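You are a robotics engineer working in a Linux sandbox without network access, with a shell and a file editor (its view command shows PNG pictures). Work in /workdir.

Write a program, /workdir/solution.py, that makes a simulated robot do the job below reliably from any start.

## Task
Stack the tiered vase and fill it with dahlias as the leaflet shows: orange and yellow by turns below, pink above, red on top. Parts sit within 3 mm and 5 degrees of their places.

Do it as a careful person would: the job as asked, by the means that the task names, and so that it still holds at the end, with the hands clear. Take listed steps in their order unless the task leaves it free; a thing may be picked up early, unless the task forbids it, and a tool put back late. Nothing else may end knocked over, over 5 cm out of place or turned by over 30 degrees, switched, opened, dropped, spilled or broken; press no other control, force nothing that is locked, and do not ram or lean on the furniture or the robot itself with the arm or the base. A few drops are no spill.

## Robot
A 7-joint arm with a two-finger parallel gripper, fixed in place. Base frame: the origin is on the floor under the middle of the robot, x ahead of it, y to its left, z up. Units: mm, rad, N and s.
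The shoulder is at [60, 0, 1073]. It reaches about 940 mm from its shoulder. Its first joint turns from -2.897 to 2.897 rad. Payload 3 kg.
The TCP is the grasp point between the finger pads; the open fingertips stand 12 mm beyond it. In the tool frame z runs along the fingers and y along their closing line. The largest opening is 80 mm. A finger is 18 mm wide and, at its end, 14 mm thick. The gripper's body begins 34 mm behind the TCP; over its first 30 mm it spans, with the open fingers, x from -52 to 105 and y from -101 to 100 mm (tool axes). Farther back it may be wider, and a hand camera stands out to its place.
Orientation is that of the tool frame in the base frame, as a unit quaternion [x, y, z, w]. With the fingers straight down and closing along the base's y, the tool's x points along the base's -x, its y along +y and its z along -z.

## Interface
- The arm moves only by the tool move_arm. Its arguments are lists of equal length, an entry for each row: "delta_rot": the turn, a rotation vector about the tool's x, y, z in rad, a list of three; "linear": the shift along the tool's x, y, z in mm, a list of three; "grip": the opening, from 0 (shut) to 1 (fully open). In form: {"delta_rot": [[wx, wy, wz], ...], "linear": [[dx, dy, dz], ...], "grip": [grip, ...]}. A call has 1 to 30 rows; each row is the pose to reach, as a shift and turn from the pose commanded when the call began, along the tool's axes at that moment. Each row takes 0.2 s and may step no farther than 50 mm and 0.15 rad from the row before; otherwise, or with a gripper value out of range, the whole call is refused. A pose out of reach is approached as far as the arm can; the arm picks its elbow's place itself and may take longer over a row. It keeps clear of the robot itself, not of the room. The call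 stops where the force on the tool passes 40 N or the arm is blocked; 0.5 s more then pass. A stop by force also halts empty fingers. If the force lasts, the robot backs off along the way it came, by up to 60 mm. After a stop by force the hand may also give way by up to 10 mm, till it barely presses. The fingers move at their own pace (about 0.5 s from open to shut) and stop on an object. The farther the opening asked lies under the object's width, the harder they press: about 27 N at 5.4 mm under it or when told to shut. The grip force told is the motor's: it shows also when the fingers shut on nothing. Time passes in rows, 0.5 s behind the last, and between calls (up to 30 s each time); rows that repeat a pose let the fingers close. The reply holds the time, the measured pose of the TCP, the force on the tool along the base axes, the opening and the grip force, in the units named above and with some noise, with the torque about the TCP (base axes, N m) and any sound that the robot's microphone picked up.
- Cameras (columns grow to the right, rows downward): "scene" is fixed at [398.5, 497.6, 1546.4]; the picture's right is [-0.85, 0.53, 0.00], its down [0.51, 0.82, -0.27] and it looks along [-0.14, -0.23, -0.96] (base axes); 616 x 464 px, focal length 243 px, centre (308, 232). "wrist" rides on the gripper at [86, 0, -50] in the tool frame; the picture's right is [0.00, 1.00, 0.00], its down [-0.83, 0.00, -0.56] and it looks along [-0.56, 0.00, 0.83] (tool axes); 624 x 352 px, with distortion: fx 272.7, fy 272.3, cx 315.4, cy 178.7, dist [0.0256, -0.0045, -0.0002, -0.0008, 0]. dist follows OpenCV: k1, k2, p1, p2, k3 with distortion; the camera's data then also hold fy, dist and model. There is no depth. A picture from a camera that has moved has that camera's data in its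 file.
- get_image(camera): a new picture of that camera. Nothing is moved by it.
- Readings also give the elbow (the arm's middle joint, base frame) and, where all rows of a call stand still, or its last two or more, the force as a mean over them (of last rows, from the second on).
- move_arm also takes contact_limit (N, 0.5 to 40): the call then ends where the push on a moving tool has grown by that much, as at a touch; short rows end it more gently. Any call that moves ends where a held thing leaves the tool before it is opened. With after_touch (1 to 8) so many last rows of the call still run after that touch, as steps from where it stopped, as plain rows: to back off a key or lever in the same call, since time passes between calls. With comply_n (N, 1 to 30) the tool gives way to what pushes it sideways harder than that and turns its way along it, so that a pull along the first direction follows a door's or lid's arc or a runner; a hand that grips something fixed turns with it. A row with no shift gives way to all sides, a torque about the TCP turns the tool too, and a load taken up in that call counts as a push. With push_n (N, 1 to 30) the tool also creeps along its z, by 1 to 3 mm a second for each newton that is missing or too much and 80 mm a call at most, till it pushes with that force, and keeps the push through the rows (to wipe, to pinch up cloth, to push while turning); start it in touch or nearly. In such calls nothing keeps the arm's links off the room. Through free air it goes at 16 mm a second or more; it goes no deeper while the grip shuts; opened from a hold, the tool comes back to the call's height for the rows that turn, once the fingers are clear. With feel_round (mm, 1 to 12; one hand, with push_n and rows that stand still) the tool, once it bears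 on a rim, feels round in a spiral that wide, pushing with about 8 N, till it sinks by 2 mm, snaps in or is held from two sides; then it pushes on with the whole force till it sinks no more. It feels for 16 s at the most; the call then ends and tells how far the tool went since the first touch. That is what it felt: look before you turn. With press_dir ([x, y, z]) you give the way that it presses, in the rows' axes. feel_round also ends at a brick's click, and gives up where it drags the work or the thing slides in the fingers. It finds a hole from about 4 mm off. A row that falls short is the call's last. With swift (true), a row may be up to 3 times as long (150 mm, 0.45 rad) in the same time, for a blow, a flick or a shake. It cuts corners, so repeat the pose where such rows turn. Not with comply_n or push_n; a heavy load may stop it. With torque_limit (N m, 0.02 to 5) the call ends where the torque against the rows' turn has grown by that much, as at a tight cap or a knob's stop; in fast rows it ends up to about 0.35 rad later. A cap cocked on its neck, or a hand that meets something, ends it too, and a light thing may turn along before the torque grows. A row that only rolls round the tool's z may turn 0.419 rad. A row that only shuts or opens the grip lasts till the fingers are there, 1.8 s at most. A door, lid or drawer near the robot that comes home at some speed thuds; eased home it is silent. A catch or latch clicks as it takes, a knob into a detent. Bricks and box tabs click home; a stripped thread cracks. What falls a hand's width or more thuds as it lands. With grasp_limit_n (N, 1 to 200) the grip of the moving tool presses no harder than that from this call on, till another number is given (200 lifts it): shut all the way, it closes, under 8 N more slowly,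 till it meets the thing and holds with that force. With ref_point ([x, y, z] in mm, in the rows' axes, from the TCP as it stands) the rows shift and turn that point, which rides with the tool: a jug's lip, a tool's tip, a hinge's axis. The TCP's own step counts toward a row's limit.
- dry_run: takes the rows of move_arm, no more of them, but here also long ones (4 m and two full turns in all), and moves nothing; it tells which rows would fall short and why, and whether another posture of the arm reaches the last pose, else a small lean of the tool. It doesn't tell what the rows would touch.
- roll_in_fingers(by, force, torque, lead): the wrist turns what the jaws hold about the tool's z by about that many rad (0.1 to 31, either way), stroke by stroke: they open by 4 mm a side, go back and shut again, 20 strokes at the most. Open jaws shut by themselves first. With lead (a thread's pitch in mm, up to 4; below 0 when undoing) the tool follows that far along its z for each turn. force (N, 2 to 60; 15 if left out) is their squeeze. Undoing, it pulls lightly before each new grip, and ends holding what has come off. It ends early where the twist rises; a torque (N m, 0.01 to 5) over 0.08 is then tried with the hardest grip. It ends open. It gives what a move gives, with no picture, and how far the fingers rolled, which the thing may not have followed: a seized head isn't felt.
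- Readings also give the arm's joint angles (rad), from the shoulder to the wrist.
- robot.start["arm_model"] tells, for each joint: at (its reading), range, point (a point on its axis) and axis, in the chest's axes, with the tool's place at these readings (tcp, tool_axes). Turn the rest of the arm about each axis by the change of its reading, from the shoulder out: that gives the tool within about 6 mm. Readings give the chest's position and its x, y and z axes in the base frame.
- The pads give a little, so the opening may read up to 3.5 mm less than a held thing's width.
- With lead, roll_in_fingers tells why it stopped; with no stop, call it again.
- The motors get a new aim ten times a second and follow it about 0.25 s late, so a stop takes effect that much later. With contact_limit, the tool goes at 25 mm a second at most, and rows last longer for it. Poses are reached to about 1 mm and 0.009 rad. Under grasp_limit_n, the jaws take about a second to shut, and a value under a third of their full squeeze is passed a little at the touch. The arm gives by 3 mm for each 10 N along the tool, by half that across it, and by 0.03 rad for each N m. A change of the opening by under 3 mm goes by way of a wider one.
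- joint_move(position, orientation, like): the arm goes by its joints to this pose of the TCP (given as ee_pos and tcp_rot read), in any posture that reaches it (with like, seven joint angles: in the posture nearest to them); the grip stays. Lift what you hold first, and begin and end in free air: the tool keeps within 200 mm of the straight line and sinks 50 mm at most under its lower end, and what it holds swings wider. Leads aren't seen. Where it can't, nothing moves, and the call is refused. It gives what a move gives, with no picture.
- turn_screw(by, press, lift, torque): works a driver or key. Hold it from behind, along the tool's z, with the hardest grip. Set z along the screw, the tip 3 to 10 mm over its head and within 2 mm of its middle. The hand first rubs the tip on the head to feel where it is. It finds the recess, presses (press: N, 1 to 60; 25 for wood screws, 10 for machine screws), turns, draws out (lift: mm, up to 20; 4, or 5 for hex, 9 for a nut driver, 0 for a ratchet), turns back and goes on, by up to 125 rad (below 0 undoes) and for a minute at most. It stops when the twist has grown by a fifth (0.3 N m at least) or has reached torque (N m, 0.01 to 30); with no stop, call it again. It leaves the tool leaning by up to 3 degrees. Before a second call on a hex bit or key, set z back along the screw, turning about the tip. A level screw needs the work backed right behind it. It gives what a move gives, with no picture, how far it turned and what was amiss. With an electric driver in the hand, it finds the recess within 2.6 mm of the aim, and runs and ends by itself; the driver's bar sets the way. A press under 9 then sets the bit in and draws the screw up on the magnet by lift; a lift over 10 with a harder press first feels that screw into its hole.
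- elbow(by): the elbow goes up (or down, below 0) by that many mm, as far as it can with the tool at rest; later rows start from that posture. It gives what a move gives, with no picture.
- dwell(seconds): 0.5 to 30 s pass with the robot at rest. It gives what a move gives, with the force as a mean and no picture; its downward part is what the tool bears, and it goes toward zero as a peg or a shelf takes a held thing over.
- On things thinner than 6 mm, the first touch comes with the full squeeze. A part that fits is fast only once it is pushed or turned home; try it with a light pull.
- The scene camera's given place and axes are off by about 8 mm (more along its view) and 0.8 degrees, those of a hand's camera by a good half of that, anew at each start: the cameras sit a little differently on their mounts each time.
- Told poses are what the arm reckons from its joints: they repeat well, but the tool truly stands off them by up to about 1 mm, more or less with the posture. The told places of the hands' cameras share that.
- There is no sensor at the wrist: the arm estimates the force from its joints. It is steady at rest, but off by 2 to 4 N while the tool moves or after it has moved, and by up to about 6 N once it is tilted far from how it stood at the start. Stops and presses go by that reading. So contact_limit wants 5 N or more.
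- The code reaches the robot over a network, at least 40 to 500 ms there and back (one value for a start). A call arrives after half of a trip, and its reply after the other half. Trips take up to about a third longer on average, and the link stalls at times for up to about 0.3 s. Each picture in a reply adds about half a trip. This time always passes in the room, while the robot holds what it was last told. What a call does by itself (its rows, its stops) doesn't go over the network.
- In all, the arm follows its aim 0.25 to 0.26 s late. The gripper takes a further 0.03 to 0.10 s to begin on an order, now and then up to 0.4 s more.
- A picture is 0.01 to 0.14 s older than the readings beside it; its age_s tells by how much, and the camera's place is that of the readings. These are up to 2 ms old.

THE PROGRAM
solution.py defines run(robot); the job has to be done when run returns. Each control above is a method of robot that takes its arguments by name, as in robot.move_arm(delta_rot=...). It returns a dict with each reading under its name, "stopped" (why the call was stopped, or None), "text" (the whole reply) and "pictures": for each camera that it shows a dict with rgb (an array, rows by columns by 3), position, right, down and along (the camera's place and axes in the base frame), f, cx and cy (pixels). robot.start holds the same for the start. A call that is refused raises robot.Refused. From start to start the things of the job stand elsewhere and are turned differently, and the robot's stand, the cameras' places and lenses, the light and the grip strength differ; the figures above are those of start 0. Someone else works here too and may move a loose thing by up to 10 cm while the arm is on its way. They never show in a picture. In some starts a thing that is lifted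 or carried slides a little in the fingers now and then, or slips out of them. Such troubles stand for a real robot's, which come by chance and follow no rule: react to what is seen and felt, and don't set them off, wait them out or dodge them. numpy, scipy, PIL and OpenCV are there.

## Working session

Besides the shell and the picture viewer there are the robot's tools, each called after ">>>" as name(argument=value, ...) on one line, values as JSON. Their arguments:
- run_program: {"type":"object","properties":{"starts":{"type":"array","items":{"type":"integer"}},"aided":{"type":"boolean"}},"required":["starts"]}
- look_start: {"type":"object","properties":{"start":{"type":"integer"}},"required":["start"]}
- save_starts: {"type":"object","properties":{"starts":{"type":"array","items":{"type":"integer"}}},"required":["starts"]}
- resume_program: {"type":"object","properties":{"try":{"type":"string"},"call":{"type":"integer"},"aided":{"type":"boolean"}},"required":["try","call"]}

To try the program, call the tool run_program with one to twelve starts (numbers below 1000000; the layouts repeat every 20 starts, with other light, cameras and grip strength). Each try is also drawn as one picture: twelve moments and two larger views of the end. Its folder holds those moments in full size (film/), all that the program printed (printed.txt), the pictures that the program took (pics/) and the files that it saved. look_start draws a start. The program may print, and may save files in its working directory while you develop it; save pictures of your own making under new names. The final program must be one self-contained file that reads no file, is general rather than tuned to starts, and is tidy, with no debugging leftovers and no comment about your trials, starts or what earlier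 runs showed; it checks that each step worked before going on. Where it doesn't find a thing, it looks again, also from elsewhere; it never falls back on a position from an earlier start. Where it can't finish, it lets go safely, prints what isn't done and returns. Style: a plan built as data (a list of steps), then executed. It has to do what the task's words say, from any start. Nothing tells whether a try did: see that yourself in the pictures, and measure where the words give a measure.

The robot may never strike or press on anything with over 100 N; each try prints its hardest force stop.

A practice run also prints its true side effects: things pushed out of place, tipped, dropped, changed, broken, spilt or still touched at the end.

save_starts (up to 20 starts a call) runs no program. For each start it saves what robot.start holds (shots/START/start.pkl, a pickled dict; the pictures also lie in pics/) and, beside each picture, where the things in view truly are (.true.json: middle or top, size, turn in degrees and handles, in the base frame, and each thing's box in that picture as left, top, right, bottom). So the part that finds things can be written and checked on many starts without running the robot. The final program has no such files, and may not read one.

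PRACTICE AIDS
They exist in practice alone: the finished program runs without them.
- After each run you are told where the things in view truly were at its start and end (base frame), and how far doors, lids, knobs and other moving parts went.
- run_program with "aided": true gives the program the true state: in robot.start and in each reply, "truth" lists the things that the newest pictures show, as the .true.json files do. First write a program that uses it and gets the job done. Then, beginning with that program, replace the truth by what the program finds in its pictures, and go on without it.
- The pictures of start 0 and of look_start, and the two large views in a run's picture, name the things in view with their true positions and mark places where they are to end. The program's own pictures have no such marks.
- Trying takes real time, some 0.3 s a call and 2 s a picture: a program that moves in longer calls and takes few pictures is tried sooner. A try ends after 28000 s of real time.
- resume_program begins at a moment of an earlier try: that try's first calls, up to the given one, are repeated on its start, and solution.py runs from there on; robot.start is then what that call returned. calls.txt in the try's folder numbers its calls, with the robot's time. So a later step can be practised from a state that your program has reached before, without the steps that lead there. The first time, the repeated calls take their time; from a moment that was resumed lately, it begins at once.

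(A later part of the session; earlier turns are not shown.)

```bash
        found = find_tier(view, tier, centre, self.obstacles())
        log('    tier', tier.name, found.quality, found.pose and found.pose.p)  #DEV
        if found.quality > 0.65 and norm((found.pose.p - self.vase.p)[:2]) > 95 and self.to_the_back(found.pose.p) > 0:
            self.loose.append(Thing(tier, found.pose))
            self.holders.setdefault(tier, found.pose.p)

    def spot_dahlias(self, view, others, dahlia):
        """Adds the dahlias of one colour that the views show; returns those that do not stand in a rack."""
        known = [thing.pose.p for thing in self.loose + self.built() if thing.kind is dahlia]
        fallen = []
        for head in find_heads(view, others, dahlia, known, self.obstacles()):
            if self.to_the_back(head) < 0:
                continue
            if abs(head[2] - HEAD_IN_RACK) < 8:
                self.loose.append(Thing(dahlia, Pose(np.r_[head[:2], HEAD_IN_RACK])))
                bar = np.r_[head[:2], LOW_THINGS - 19] + np.outer([-33, -11, 11, 33], self.leaflet.R[:, 0])
                self.racks = np.vstack([self.racks, np.c_[bar, np.full(4, 16.0)]])
            else:
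                self.loose.append(Thing(dahlia, Pose(head)))
                fallen.append(self.loose[-1])
        return fallen

    def measure_fallen(self, thing):
        """Looks at a dahlia from three sides to find how it lies."""
        back = azimuth(self.leaflet.R[:, 1])
        views = [self.look_at(thing.pose.p, back + deg(facing), deg(pitch), 260)
                 for facing, pitch in ((-60, -5), (0, -28), (60, -5))]
        balls = self.obstacles(but=thing.pose)
        head = fit(views, thing.kind.outline, thing.pose, standing(8, 8, 1e-3), (10, 6, 4, 3), balls)
        self.loose.remove(thing)
        if head.quality > 0.5:
            self.loose.append(Thing(thing.kind, find_stem(views, head.pose.p, balls)))
        log('fallen', thing.kind.name, head.quality, head.pose.p, self.loose[-1].pose.axis if self.loose else '')  #DEV

    # -- choosing a grip

    def best_roll(self, kind, pose, grip, balls, hole=None):
        """The roll of a part about its own axis that leaves the hand most room, in mm less all drawbacks."""
        choices = []
        for rolled in (pose @ upright(0 * Z, roll) for roll in kind.rolls):
            tool = rolled @ grip
            if tool.axis[2] > -0.55:
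                continue
            hover = tool.shifted(way_out(rolled, tool))
            stretch = max(strain(tool), strain(hover))
            if stretch > 20:
                continue
            room = min(self.room(t, kind.width + 16, balls) for t in (tool, hover, hover.shifted(50 * Z)))
            if room < 2:
                continue
            merit = min(room, 12 + 0.15 * room, 18) - stretch - abs(wrist_roll(tool))
            merit -= 5 * sum(norm(t.p - tool.p) < 30 and norm(rotvec_of(t.R @ tool.R.T)) < 0.4 for t in self.shunned)
            if hole:
                mouth = self.vase @ hole.host.stacked @ hole.mouth
                others = balls[norm(balls[:, :3] - mouth.p, axis=-1) > 12]
                merit -= 20 * hidden(mouth(circle(8, 6)), hover(CAMERA_ON_TOOL.p), others).mean()
            choices.append(Choice(merit, rolled))
        return best_of(choices)

    def best_spot(self, kind, grip, spots, balls):
        """Where a part in this grip is best put, rolled as suits the hand."""
        choices = []
        for spot in spots:
            if shows_tip(grip) or not spot.hole:
                merit, pose = self.best_roll(kind, spot.pose, grip, balls, spot.hole)
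                choices.append(Choice(merit - spot.detour, spot._replace(pose=pose)))
        return best_of(choices)

    def best_pick(self, things, grips, spots):
        """The part and the grip that are best for both taking it and putting it at one of the spots."""
        takes = []
        for thing in things:
            balls = self.obstacles(but=thing.pose)
            for grip in grips:
                merit, pose = self.best_roll(thing.kind, thing.pose, grip, balls)
                effort = 0.02 * norm(thing.pose.p - spots[0].pose.p) + 20 * stands(thing.pose) * angle_between(grip.axis, -Z)
                takes.append((merit - effort, effort, thing, pose, grip, balls))
        best = NO_CHOICE
        for merit, effort, thing, pose, grip, balls in sorted(takes, key=lambda take: -take[0]):
            if merit <= best.merit:
                break
            merit = min(merit, self.best_spot(thing.kind, grip, spots, balls).merit - effort)
            best = best_of([best, Choice(merit, (thing, pose, grip))])
        return best

    def regrip_spots(self, dahlia):
        """Where a fallen dahlia can be put to be gripped better: upright in the top tier, or with its
        head cupped in an empty tier holder and its stem pointing the way that suits the next grip."""
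        balls, cups = self.obstacles(), []
        for holder in self.holders.values():
            for direction in deg(np.arange(0, 360, 30)):
                pose = Pose(np.r_[holder[:2], HEAD_IN_HOLDER], turn(direction * Z) @ turn(deg(77) * Y))
                if ball_clearance(balls_of([Thing(dahlia, pose)]), balls) > 4:
                    cups.append(Choice(self.best_roll(dahlia, pose, dahlia.grips[-1], balls).merit, pose))
        cups = sorted((cup for cup in cups if cup.merit > 0), key=lambda cup: -cup.merit)[:5]
        return [Spot(self.place_of(dahlia, TOP_SPOUT), TOP_SPOUT, 6)] + [Spot(cup.what, None, 14) for cup in cups]

    # -- handling

    def put_in(self, step):
        """Gets a part into the step's hole; a fallen dahlia goes first, and may need new grips on the way."""
        kind = step.kind
        if self.load and self.load.kind is not kind:
            self.put_down(self.load.came_from)
        for _ in range(4):
            spots = [Spot(self.place_of(kind, step.hole), step.hole, 0)]
            things = [thing for thing in self.loose if thing.kind is kind]
            astray = [thing for thing in things if isinstance(kind, Dahlia) and thing.pose.p[2] != HEAD_IN_RACK]
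            if not (stands(self.load.came_from) if self.load else all(stands(thing.pose) for thing in astray)):
                spots += self.regrip_spots(kind)
            if not self.load:
                choice = self.best_pick(astray, kind.grips + HEAD_GRIPS * (len(spots) > 1), spots)
                if not choice.what:
                    choice = self.best_pick(things, kind.grips, spots[:1])
                log('choice', step.name, choice.merit, len(spots))  #DEV
                if not choice.what:
                    raise Trouble(f'no {kind.name} is to be seen where the hand can get at it')
                self.pick(*choice.what)
            choice = self.best_spot(kind, self.load.pose.inv(), spots, self.obstacles())
            log('spot', choice.merit, choice.what and choice.what.detour)  #DEV
            if not choice.what:
                raise Trouble(f'there is no room for the hand with the {kind.name}')
            pose, hole, _ = choice.what
            if not hole:
                self.put_down(pose)
                continue
            self.insert(hole, pose)
            if hole is step.hole:
                return
            self.loose.append(Thing(kind, self.place_of(kind, hole)))
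        raise Trouble(f'the {kind.name} could not be got upright')

    def pick(self, thing, pose, grip):
        """Grips a loose part, whose pose is given rolled as suits the grip, and lifts it."""
        kind, self.aim = thing.kind, pose @ grip
        log('pick', kind.name, pose.p, 'roll', np.degrees(wrist_roll(self.aim)), 'stem', -grip.R[2], 'axis', self.aim.axis)  #DEV
        away = way_out(pose, self.aim)
        self.arm.opening = kind.width + 16
        self.travel(self.aim.shifted(away))
        self.arm.raise_elbow()
        spread = standing(6, 0.5, 1e-3) if isinstance(kind, Dahlia) else standing(6, 4, 0.1)
        found = fit([self.arm.look()], kind.outline, pose, spread, (16, 12, 8, 5, 4, 3), self.in_the_way(of=pose))
        log('  seen', found.pose.p, found.pose.p - pose.p, found.quality)  #DEV
        if found.quality < 0.55 or norm(found.pose.p - pose.p) > 9:
            raise Trouble(f'the {kind.name} is no longer where it was')
        hover = (found.pose @ grip).shifted(away)
        self.arm.go(hover, 60)
        reached = self.arm.feel(found.pose @ grip, 25, 8)
        if reached:
            self.arm.shut(kind.squeeze)
        log('  grip', self.arm.gap, self.arm.tool.inv()(found.pose.p), self.arm.reply['wrist_force'])  #DEV
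        if not reached or abs(self.arm.gap - kind.width) > 5:
            self.arm.open(kind.width + 16)
            self.arm.go(hover, 60)
            raise Trouble(f'the fingers did not get round the {kind.name}')
        seen = self.arm.tool.inv() @ found.pose
        self.load = Load(kind, Pose(seen.p * (1, 0, 1), seen.R), self.arm.tool)
        self.loose.remove(thing)
        self.arm.go(self.arm.tool.shifted(48 * unit(away)), 50)
        if shows_tip(grip):
            self.look_at_load()
            self.load.came_from = self.load.at(found.pose @ grip).pose

    def look_at_load(self):
        if self.arm.gap < self.load.kind.width / 2:
            raise Trouble(f'the {self.load.kind.name} has slipped out of the fingers')
        view = self.arm.look()
        self.load.measure(view)
        return view

    def let_go(self):
        pose = self.load.at(self.arm.tool).pose
        self.arm.open(self.load.kind.width + 12)
        self.load = None
        self.arm.go(self.arm.tool.shifted(way_out(pose, self.arm.tool)), 80)

    def put_down(self, pose):
        self.aim = pose @ self.load.pose.inv()
        log('put_down', pose.p, pose.axis, 'axis', self.aim.axis)  #DEV
        self.travel(self.aim.shifted(way_out(pose, self.aim)))
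        self.arm.feel(self.aim, 20)
        self.loose.append(self.load.at(self.arm.tool))
        self.let_go()

    def track(self, view, host):
        """Corrects the vase's pose by a close view, and returns a tier's pose as that view shows it."""
        found = fit([view], Vase.outline, self.vase, standing(3, 0.3, 0.03), (5, 3, 2, 2), self.in_the_way(of=self.vase))
        log('  vase', found.quality, found.pose.p - self.vase.p, np.degrees(rotvec_of(self.vase.R.T @ found.pose.R))[2])  #DEV
        if found.quality > 0.5:
            self.vase = found.pose
        if host is not Vase:
            pose = self.vase @ host.stacked
            found = fit([view], host.outline, pose, standing(0.7, 0.3, 0.03), (4, 3, 2), self.in_the_way(of=pose))
            log('  tier', found.quality, found.pose.p - pose.p, np.degrees(rotvec_of(pose.R.T @ found.pose.R))[2])  #DEV
        if found.quality < 0.45:
            raise Trouble(f'the {host.name} is not where it was')
        return found.pose

    def insert(self, hole, pose):
        """Steers the load into a hole, at the bottom of which it is to have this pose, and lets go."""
        def tool_at(height, nudge=0 * Z):
            return (pose @ Pose(height * Z) @ self.load.pose.inv()).shifted(self.arm.tool.R @ nudge)

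        def tip():
            return pose.inv()(self.load.at(self.arm.tool).pose(kind.tip)) - kind.tip

        kind, depth = self.load.kind, hole.depth
        on_host = (self.vase @ hole.host.stacked).inv() @ pose
        self.aim = tool_at(0)
        self.travel(tool_at(depth + 16))
        for nudge in NUDGES:
            for _ in range(4):
                pose = self.track(self.look_at_load(), hole.host) @ on_host
                log('  miss', tip() - depth * Z)  #DEV
                if norm(tip()[:2]) < 1.5 and tip()[2] < depth + 7:
                    break
                self.arm.go(tool_at(depth + 4), 40)
            else:
                raise Trouble(f'the {kind.name} does not hold still over its hole')
            self.arm.go(tool_at(depth + 3, nudge), 20)
            if self.arm.feel(tool_at(depth - 5, nudge), 6) and depth > 20:
                self.arm.feel(tool_at(5), 20)
            if tip()[2] < depth - 3:
                self.arm.feel(tool_at(-0.5), 6)
            log('  in', tip(), self.arm.reply['wrist_force'], self.arm.reply['joint angles'])  #DEV
            if tip()[2] < 4.5:
                break
            self.arm.go(tool_at(depth + 5), 40)
        else:
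            raise Trouble(f'the {kind.name} does not go into its hole')
        self.let_go()
        if self.presence([self.arm.look()], kind, pose) < 0.5:
            raise Trouble(f'the {kind.name} has not stayed in its hole')

    def give_up(self):
        """Puts back what is in the fingers, and takes the hand away."""
        self.get_clear()
        if self.load:
            self.put_down(self.load.came_from)
            self.get_clear()


def run(robot):
    """Does the first step of the plan that is not done, till none is left; any trouble calls for a new survey."""
    job, failures = Job(robot), Counter()
    while undone := [step for step in PLAN if step not in job.done]:
        step = undone[0]
        try:
            if max(failures.values(), default=0) >= ATTEMPTS:
                job.give_up()
                break
            getattr(job, step.action)(step)
            job.done.add(step)
        except (Trouble, robot.Refused) as trouble:
            log('TROUBLE', step.name, trouble)  #DEV
            print(f'{step.name}: {trouble}')
            failures[step] += 1
            if failures[step] > ATTEMPTS + 1:
                break
            job.shunned.append(job.aim)
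            job.done.discard(SURVEY)
    print('Not done: ' + '; '.join(step.name for step in undone) if undone else 'The vase is stacked and filled.')

EOF
python - <<'EOF'
s=open('/workdir/src/a_geo.py').read()
s=s.replace("from collections import namedtuple","from collections import Counter, namedtuple").replace("import Rotation\n","import Rotation, Slerp\n")
open('/workdir/src/a_geo.py','w').write(s)
s=open('/workdir/src/b_see.py').read()
s=s.replace("turn(np.pi / 2 * Z))\n","turn(np.pi / 2 * Z))\nMOUNT_SPREAD = 5, 5, 7, 0.008, 0.008, 0.008         # how far the camera may sit off that place\n")
open('/workdir/src/b_see.py','w').write(s)
s=open('/workdir/src/c_parts.py').read()
a=s.index('def find_tier'); b=s.index('def head_scores')
s=s[:a]+'''def find_tier(view, tier, near, balls):
    """The best fit of a tier that stands upright on the table or in a rack."""
    centre = np.r_[near[:2], RACK_FLOOR - 2]
    fits = [fit([view], tier.outline, pose, standing(20, 3), (6, 4, 3, 2, 2), balls)
            for score, pose in search(view, tier.probes, centre, 330, tier.yaws) if score > 0.5]
    return max(fits, key=lambda found: found.quality, default=Fit(None, 0.0))


'''+s[b:]
s=s.replace("HEAD_RADIUS, STEM_RADIUS, STEM_LENGTH = 20.5","LOW_THINGS = TABLE + 45.0                                   # the racks' bars and what lies flat end below this\nHEAD_RADIUS, STEM_RADIUS, STEM_LENGTH = 20.5")
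s=s.replace("deg([0, 8, -8, 16, -16, 24, -24, 32, 40])","deg([0, 8, -8, 16, -16, 24, -24, 32])")
open('/workdir/src/c_parts.py','w').write(s)
EOF
python build.py dev && python -c "
from core import *
print(len(HEAD_GRIPS)); print(np.round([-g.R[2] for g in HEAD_GRIPS],2).tolist())"
```

```text
dev 1346 lines
55
[[-0.98, -0.0, -0.17], [-0.98, -0.0, 0.17], [-0.87, -0.0, 0.5], [-0.64, -0.0, 0.77], [-0.34, -0.0, 0.94], [-0.0, -0.0, 1.0], [0.34, -0.0, 0.94], [0.64, -0.0, 0.77], [0.87, -0.0, 0.5], [0.98, -0.0, 0.17], [0.98, -0.0, -0.17], [-0.93, -0.34, -0.16], [-0.93, -0.34, 0.16], [-0.81, -0.34, 0.47], [-0.6, -0.34, 0.72], [-0.32, -0.34, 0.88], [-0.0, -0.34, 0.94], [0.32, -0.34, 0.88], [0.6, -0.34, 0.72], [0.81, -0.34, 0.47], [0.93, -0.34, 0.16], [0.93, -0.34, -0.16], [-0.93, 0.34, -0.16], [-0.93, 0.34, 0.16], [-0.81, 0.34, 0.47], [-0.6, 0.34, 0.72], [-0.32, 0.34, 0.88], [-0.0, 0.34, 0.94], [0.32, 0.34, 0.88], [0.6, 0.34, 0.72], [0.81, 0.34, 0.47], [0.93, 0.34, 0.16], [0.93, 0.34, -0.16], [-0.66, -0.64, -0.38], [-0.75, -0.64, -0.13], [-0.75, -0.64, 0.13], [-0.66, -0.64, 0.38], [-0.26, -0.64, 0.72], [-0.0, -0.64, 0.77], [0.26, -0.64, 0.72], [0.66, -0.64, 0.38], [0.75, -0.64, 0.13], [0.75, -0.64, -0.13], [0.66, -0.64, -0.38], [-0.66, 0.64, -0.38], [-0.75, 0.64, -0.13], [-0.75, 0.64, 0.13], [-0.66, 0.64, 0.38], [-0.26, 0.64, 0.72], [-0.0, 0.64, 0.77], [0.26, 0.64, 0.72], [0.66, 0.64, 0.38], [0.75, 0.64, 0.13], [0.75, 0.64, -0.13], [0.66, 0.64, -0.38]]
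```

```bash
cd /workdir; ls; wc -l src/*
```

```text
build.py
core.py
ex1.py
ex2.py
ex3.py
ex4.py
fitmid.py
fitvase.py
geo.py
lib0.py
mkcore.py
mont.py
pics
rl.py
runs
shots
show.py
solution.py
src
src_v1
start0
stat1.py
t1.py
t10.py
t11.py
t12.py
t13.py
t14.py
t15.py
t16.py
t17.py
t18.py
t19.py
t2.py
t20.py
t21.py
t22.py
t23.py
t24.py
t25.py
t3.py
t4.py
t5.py
t6.py
t7.py
t8.py
t9.py
tmp
x_drop.py
x_drop2.py
   91 src/a_geo.py
  237 src/b_see.py
  281 src/c_parts.py
  169 src/d_arm.py
  593 src/e_job.py
   33 src/z_dev.py
 1404 total
```

```bash
cd /workdir; cat src/a_geo.py src/b_see.py
```

```text
"""Stack the tiered vase and fill it with dahlias.

Every part is found by fitting its outline to pictures of the wrist camera, measured again in
the fingers, and steered into its hole by one picture that shows both the part and the hole.
Units are mm and rad.
"""
import copy
from collections import Counter, namedtuple

import cv2
import numpy as np
from scipy.ndimage import map_coordinates
from scipy.spatial.transform import Rotation, Slerp

# ----------------------------------------------------------------------------- geometry

X, Y, Z = np.eye(3)
deg = np.radians
norm = np.linalg.norm


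def unit(v):
    return v / norm(v, axis=-1, keepdims=True)


def turn(rotvec):
    return Rotation.from_rotvec(rotvec).as_matrix()


def rotvec_of(R):
    return Rotation.from_matrix(R).as_rotvec()


def heading(angle):
    """Level unit vector(s) of an azimuth."""
    return np.stack([np.cos(angle), np.sin(angle), np.zeros_like(angle)], -1)


def azimuth(v):
    return float(np.arctan2(v[1], v[0]))


def wrap(angle, period=2 * np.pi):
    return (angle + period / 2) % period - period / 2


def angle_between(a, b):
    return float(np.arctan2(norm(np.cross(a, b)), a @ b))


def swing(a, b):
    """The shortest turn that takes direction a to direction b."""
    normal = np.cross(a, b)
    return turn(normal / max(norm(normal), 1e-12) * angle_between(a, b))


def circle(radius, count, z=0.0):
    return radius * heading(np.arange(count) * 2 * np.pi / count) + z * Z


class Pose:
    """A place p and axes R. Called on points, it takes them from its own frame to the outer one."""

    def __init__(self, p=(0, 0, 0), R=np.eye(3)):
        self.p, self.R = np.array(p, float), np.array(R, float)

    def __call__(self, points):
        return np.asarray(points, float) @ self.R.T + self.p

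    def __matmul__(self, other):
        return Pose(self(other.p), self.R @ other.R)

    def inv(self):
        return Pose(-self.p @ self.R, self.R.T)

    def shifted(self, by):
        return Pose(self.p + by, self.R)

    @property
    def axis(self):
        return self.R[:, 2]


def upright(p, yaw=0.0):
    return Pose(p, turn(yaw * Z))


def fingers_down(facing, pitch=0.0):
    """Tool axes with the camera looking toward the azimuth `facing`; pitch tips the fingers that way."""
    return turn(facing * Z) @ turn(-pitch * Y) @ np.diag([-1.0, 1.0, -1.0])


# ----------------------------------------------------------------------------- pictures

CAMERA_ON_TOOL = Pose((86.2, 0.0, -50.65), turn(-0.5972 * Y) @ turn(np.pi / 2 * Z))
MOUNT_SPREAD = 5, 5, 7, 0.008, 0.008, 0.008         # how far the camera may sit off that place

# Colours as (log red/green, log green/blue) under white light.
PETALS = {'orange': (0.76, 0.53), 'yellow': (0.36, 1.03), 'pink': (0.60, -0.23), 'red': (0.92, 0.01)}
WOODS = ((0.30, 0.33), (0.18, 0.35), (0.0, 0.0), (0.25, 0.10))


class View:
    """A picture with its camera, corrected by the known mount error and colour cast."""

    def __init__(self, picture, mount=Pose(), cast=(0.0, 0.0)):
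        axes = np.array([picture['right'], picture['down'], picture['along']], float).T
        self.told = Pose(picture['position'], Rotation.from_matrix(axes).as_matrix())
        self.tool = self.told @ CAMERA_ON_TOOL.inv()
        self.camera = self.told @ mount
        self.focal = np.array([picture['f'], picture.get('fy', picture['f'])], float)
        self.centre = np.array([picture['cx'], picture['cy']], float)
        self.dist = np.array(picture.get('dist', np.zeros(5)), float)
        balance = np.exp([-cast[0], 0.0, cast[1]])
        self.rgb = cv2.GaussianBlur((picture['rgb'] * balance).astype(np.float32), (0, 0), 0.6)
        levels = np.log(cv2.GaussianBlur(self.rgb, (0, 0), 0.6) + 8)
        self.chroma = levels[..., :2] - levels[..., 1:]
        self.channels = {}

    def channel(self, name):
        """A map that is high on what it names: a ramp for outlines, or a 0..1 share for areas."""
        if name not in self.channels:
            red, green, blue = np.moveaxis(self.rgb, -1, 0)
            u, v = np.moveaxis(self.chroma, -1, 0)
            if name in PETALS:
                image = self.petal_share(name)
            else:
                image = {
                    'blue edge': lambda: (blue - red) / 60,
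                    'white edge': lambda: blue / 60,
                    'blue': lambda: np.clip((0.05 - u - v) / 0.35, 0, 1) * (u < 0.1),
                    'white': lambda: np.clip(1.5 - np.hypot(u - 0.03, v - 0.04) / 0.2, 0, 1),
                    'green': lambda: np.clip((green - 0.62 * red - 0.38 * blue) / (0.3 * green + 3) - 0.1, 0, 1),
                    'grain': lambda: np.log((red + 8) / cv2.GaussianBlur(red + 8, (0, 0), 2)),
                }[name]()
            self.channels[name] = image.astype(np.float32)
        return self.channels[name]

    def from_tool(self):
        """The same view with the tool frame in place of the base frame."""
        view = copy.copy(self)
        view.tool, view.told, view.camera = Pose(), CAMERA_ON_TOOL, self.tool.inv() @ self.camera
        return view

    def petal_share(self, colour):
        """Where the colour is nearer to these petals' than to any other; deeper shades count as theirs."""
        def distance(shade, deepest=1.0):
            depth = np.clip(self.chroma @ shade / max(np.dot(shade, shade), 1e-6), 1.0, deepest)
            return norm(self.chroma - depth[..., None] * shade, axis=-1)

        own = distance(PETALS[colour], 2.0)
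        others = [distance(shade, 2.0) for name, shade in PETALS.items() if name != colour]
        nearest = np.min(others + [distance(shade) for shade in WOODS], axis=0)
        share = np.clip(0.5 + (nearest - own) / 0.4, 0, 1) * np.clip((0.65 - own) / 0.2, 0, 1)
        return cv2.morphologyEx(share.astype(np.float32), cv2.MORPH_CLOSE, np.ones((3, 3), np.uint8))

    def shade(self, points):
        """The median colour at points."""
        pixels = self.project(points)
        columns, rows = np.rint(pixels[self.inside(pixels)]).astype(int).T
        return np.median(self.chroma[rows, columns], axis=0) if len(rows) else np.zeros(2)

    def scale(self, point):
        """Pixels per mm at a point."""
        return self.focal[0] / norm(point - self.camera.p)

    def project(self, points):
        q = (points - self.camera.p) @ self.camera.R
        depth = np.maximum(q[..., 2], 1.0)
        x, y = np.clip(q[..., 0] / depth, -2, 2), np.clip(q[..., 1] / depth, -2, 2)
        k1, k2, p1, p2, _ = self.dist
        r2 = x * x + y * y
        gain = 1 + k1 * r2 + k2 * r2 * r2
        return np.stack([x * gain + 2 * p1 * x * y + p2 * (r2 + 2 * x * x),
                         y * gain + 2 * p2 * x * y + p1 * (r2 + 2 * y * y)], -1) * self.focal + self.centre

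    def inside(self, pixels, margin=3):
        rows, columns = self.rgb.shape[:2]
        return ((pixels >= margin) & (pixels <= (columns - 1 - margin, rows - 1 - margin))).all(-1)

    def at(self, name, pixels, mode='constant'):
        return map_coordinates(self.channel(name), [pixels[..., 1], pixels[..., 0]], order=1, mode=mode)

    def sample(self, name, points):
        return self.at(name, self.project(points))


# ----------------------------------------------------------------------------- outlines

# Points on an outline, the way along it, the way out of it, the channel that falls there, and
# how far (in pixels) a point's finding is trusted.
Edge = namedtuple('Edge', 'points along outward channel noise')
Fit = namedtuple('Fit', 'pose quality')


def ring_edge(seat, radius, eye, channel, count=24, depth=0.0, taper=0.0, noise=0.6):
    """Outline of a ring with its top face at the pose `seat`; with depth, of a short cone."""
    outward = circle(1.0, count) @ seat.R.T
    top = seat.p + radius * outward
    side_shows = ((depth * outward - taper * seat.axis) * (eye - top)).sum(-1) > 0
    points = top - side_shows[:, None] * (depth * seat.axis + taper * outward)
    return Edge(points, np.cross(seat.axis, outward), outward, channel, noise)


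def rod_edge(start, end, radius, eye, channel, count=6, noise=0.8):
    along = unit(end - start)
    outward = np.repeat([[1.0], [-1.0]], count, 0) * unit(np.cross(along, eye - start))
    points = np.tile(np.linspace(start, end, count), (2, 1)) + radius * outward
    return Edge(points, np.tile(along, (2 * count, 1)), outward, channel, noise)


def ball_edge(centre, radius, eye, channel, count, noise):
    distance = norm(eye - centre)
    toward = (eye - centre) / distance
    seat = Pose(centre + toward * radius ** 2 / distance, swing(Z, toward))
    return ring_edge(seat, radius * np.sqrt(max(1 - (radius / distance) ** 2, 0.01)), eye, channel,
                     count, noise=noise)


def part_of(edge, keep):
    return edge._replace(points=edge.points[keep], along=edge.along[keep], outward=edge.outward[keep])


def hidden(points, eye, balls):
    """Which points lie behind one of the balls (rows of x, y, z, radius)."""
    if not len(balls):
        return np.zeros(len(points), bool)
    rays, centres = points - eye, balls[:, :3] - eye
    length = norm(rays, axis=-1, keepdims=True)
    along = rays @ centres.T / length
    miss = (centres ** 2).sum(-1) - along ** 2
    return ((miss < balls[:, 3] ** 2) & (along < length - 0.5 * balls[:, 3])).any(-1)


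def trace(view, edges, pose, reach, balls):
    """Looks across the outline for the picture's edges.

    Returns, for the points that should show: their places, their normals in the picture, how far
    along these the edge was found, whether it was found, and the noise.
    """
    steps = np.arange(-reach - 1, reach + 1.01, 0.5)
    parts = []
    for edge in edges:
        points = pose(edge.points)
        pixels = view.project(points)
        tangent = view.project(points + 0.1 * edge.along @ pose.R.T) - pixels
        normal = unit(tangent[:, ::-1] * (1, -1) + 1e-9)
        outward = view.project(points + 0.1 * edge.outward @ pose.R.T) - pixels
        normal *= np.where((outward * normal).sum(-1, keepdims=True) < 0, -1, 1)
        profile = view.at(edge.channel, pixels[:, None] + normal[:, None] * steps[:, None], 'nearest')
        fall = profile[:, :-2] - profile[:, 2:]
        peak = np.clip((fall * (1 - 0.3 * (steps[1:-1] / reach) ** 2)).argmax(-1), 1, len(steps) - 4)
        before, best, after = (fall[np.arange(len(peak)), peak + k] for k in (-1, 0, 1))
        fine = 0.5 * (before - after) / np.minimum(before - 2 * best + after, -1e-6)
        found = (best > 0.07) & (np.abs(fine) < 1.5)
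        offset = steps[1:-1][peak] + 0.5 * np.clip(fine, -1, 1)
        shows = view.inside(pixels) & ~hidden(points, view.camera.p, balls)
        parts.append([a[shows] for a in (points, normal, offset, found, np.full(len(peak), edge.noise))])
    return [np.concatenate(column) for column in zip(*parts)]


def fit(views, outline, guess, spread, reaches, balls=(), start=None, mount_spread=None):
    """Moves a pose until outline(eye) lies on the edges in the views.

    spread: how far the pose may be off the guess, as three shifts and three turns.
    reaches: how many pixels far edges are looked for, round by round. balls: what may hide them.
    With mount_spread the camera's place on the tool is fitted too, and set in the views.
    The quality is the share of the outline that lies on an edge.
    """
    prior = 1 / np.r_[spread, mount_spread if mount_spread is not None else np.full(6, 1e-6)] ** 2
    pose, quality = start or guess, 0.0
    mount = views[0].told.inv() @ views[0].camera
    for reach in reaches:
        rows, offsets, noises, expected = [], [], [], 0
        for view in views:
            edges = outline(pose.inv()(view.camera.p))
            points, normal, offset, found, noise = trace(view, edges, pose, reach, balls)
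            q = view.camera.inv()(points)
            slope = normal * view.focal / q[:, 2:]
            slope = np.c_[slope, -(slope * q[:, :2]).sum(-1) / q[:, 2]]
            pull = slope @ view.camera.R.T
            rows.append(np.c_[pull, np.cross(points - pose.p, pull), -slope, -np.cross(q, slope)][found])
            offsets.append(offset[found])
            noises.append(noise[found])
            expected += len(found)
        J, offset, noise = map(np.concatenate, (rows, offsets, noises))
        state = np.r_[pose.p - guess.p, rotvec_of(pose.R @ guess.R.T), mount.p, rotvec_of(mount.R)]
        if mount_spread is None:
            state[6:] = 0
        step = np.zeros(12)
        for scale in (reach, reach / 2, reach / 4, reach / 5):
            miss = (offset - J @ step) / np.maximum(scale, 0.7 * noise)
            weight = 1 / noise ** 2 / (1 + miss ** 2) ** 1.5
            step = np.linalg.solve(J.T @ (J * weight[:, None]) + np.diag(prior),
                                   J.T @ (weight * offset) - prior * state)
        pose = Pose(pose.p + step[:3], turn(step[3:6]) @ pose.R)
        quality = (np.abs(offset - J @ step) < 0.7 + 0.5 * noise).sum() / max(expected, 20)
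        if mount_spread is not None:
            mount = mount @ Pose(step[6:9], turn(step[9:]))
            for view in views:
                view.camera = view.told @ mount
    return Fit(pose, float(quality))


def search(view, probes, centre, span, yaws=(0.0,), cell=3.0, count=3):
    """The best upright poses, at the height of `centre` and within `span` of it, for a pattern.

    probes: (points on the thing, channel, weight). Returns (score, pose) pairs, best first.
    """
    half = int(span / cell)
    margin = int(max(np.abs(points[:, :2]).max() for points, _, _ in probes) * 1.42 / cell) + 2
    ticks = np.arange(-half - margin, half + margin + 1) * cell
    plane = centre + ticks[:, None, None] * X + ticks[None, :, None] * Y
    scores = np.zeros((len(yaws), 2 * half + 1, 2 * half + 1), np.float32)
    for points, channel, weight in probes:
        layer = view.sample(channel, plane + points[0, 2] * Z) * (weight / len(points))
        for score, yaw in zip(scores, yaws):
            for i, j in np.rint((points @ turn(yaw * Z).T)[:, :2] / cell).astype(int) + margin:
                score += layer[i:i + 2 * half + 1, j:j + 2 * half + 1]
    best, which = scores.max(0), scores.argmax(0)
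    peaks = []
    for _ in range(count):
        i, j = np.unravel_index(best.argmax(), best.shape)
        place = centre + cell * ((i - half) * X + (j - half) * Y)
        peaks.append((float(best[i, j]), upright(place, yaws[which[i, j]])))
        cv2.circle(best, (int(j), int(i)), int(28 / cell), -9.0, -1)
    return peaks
```

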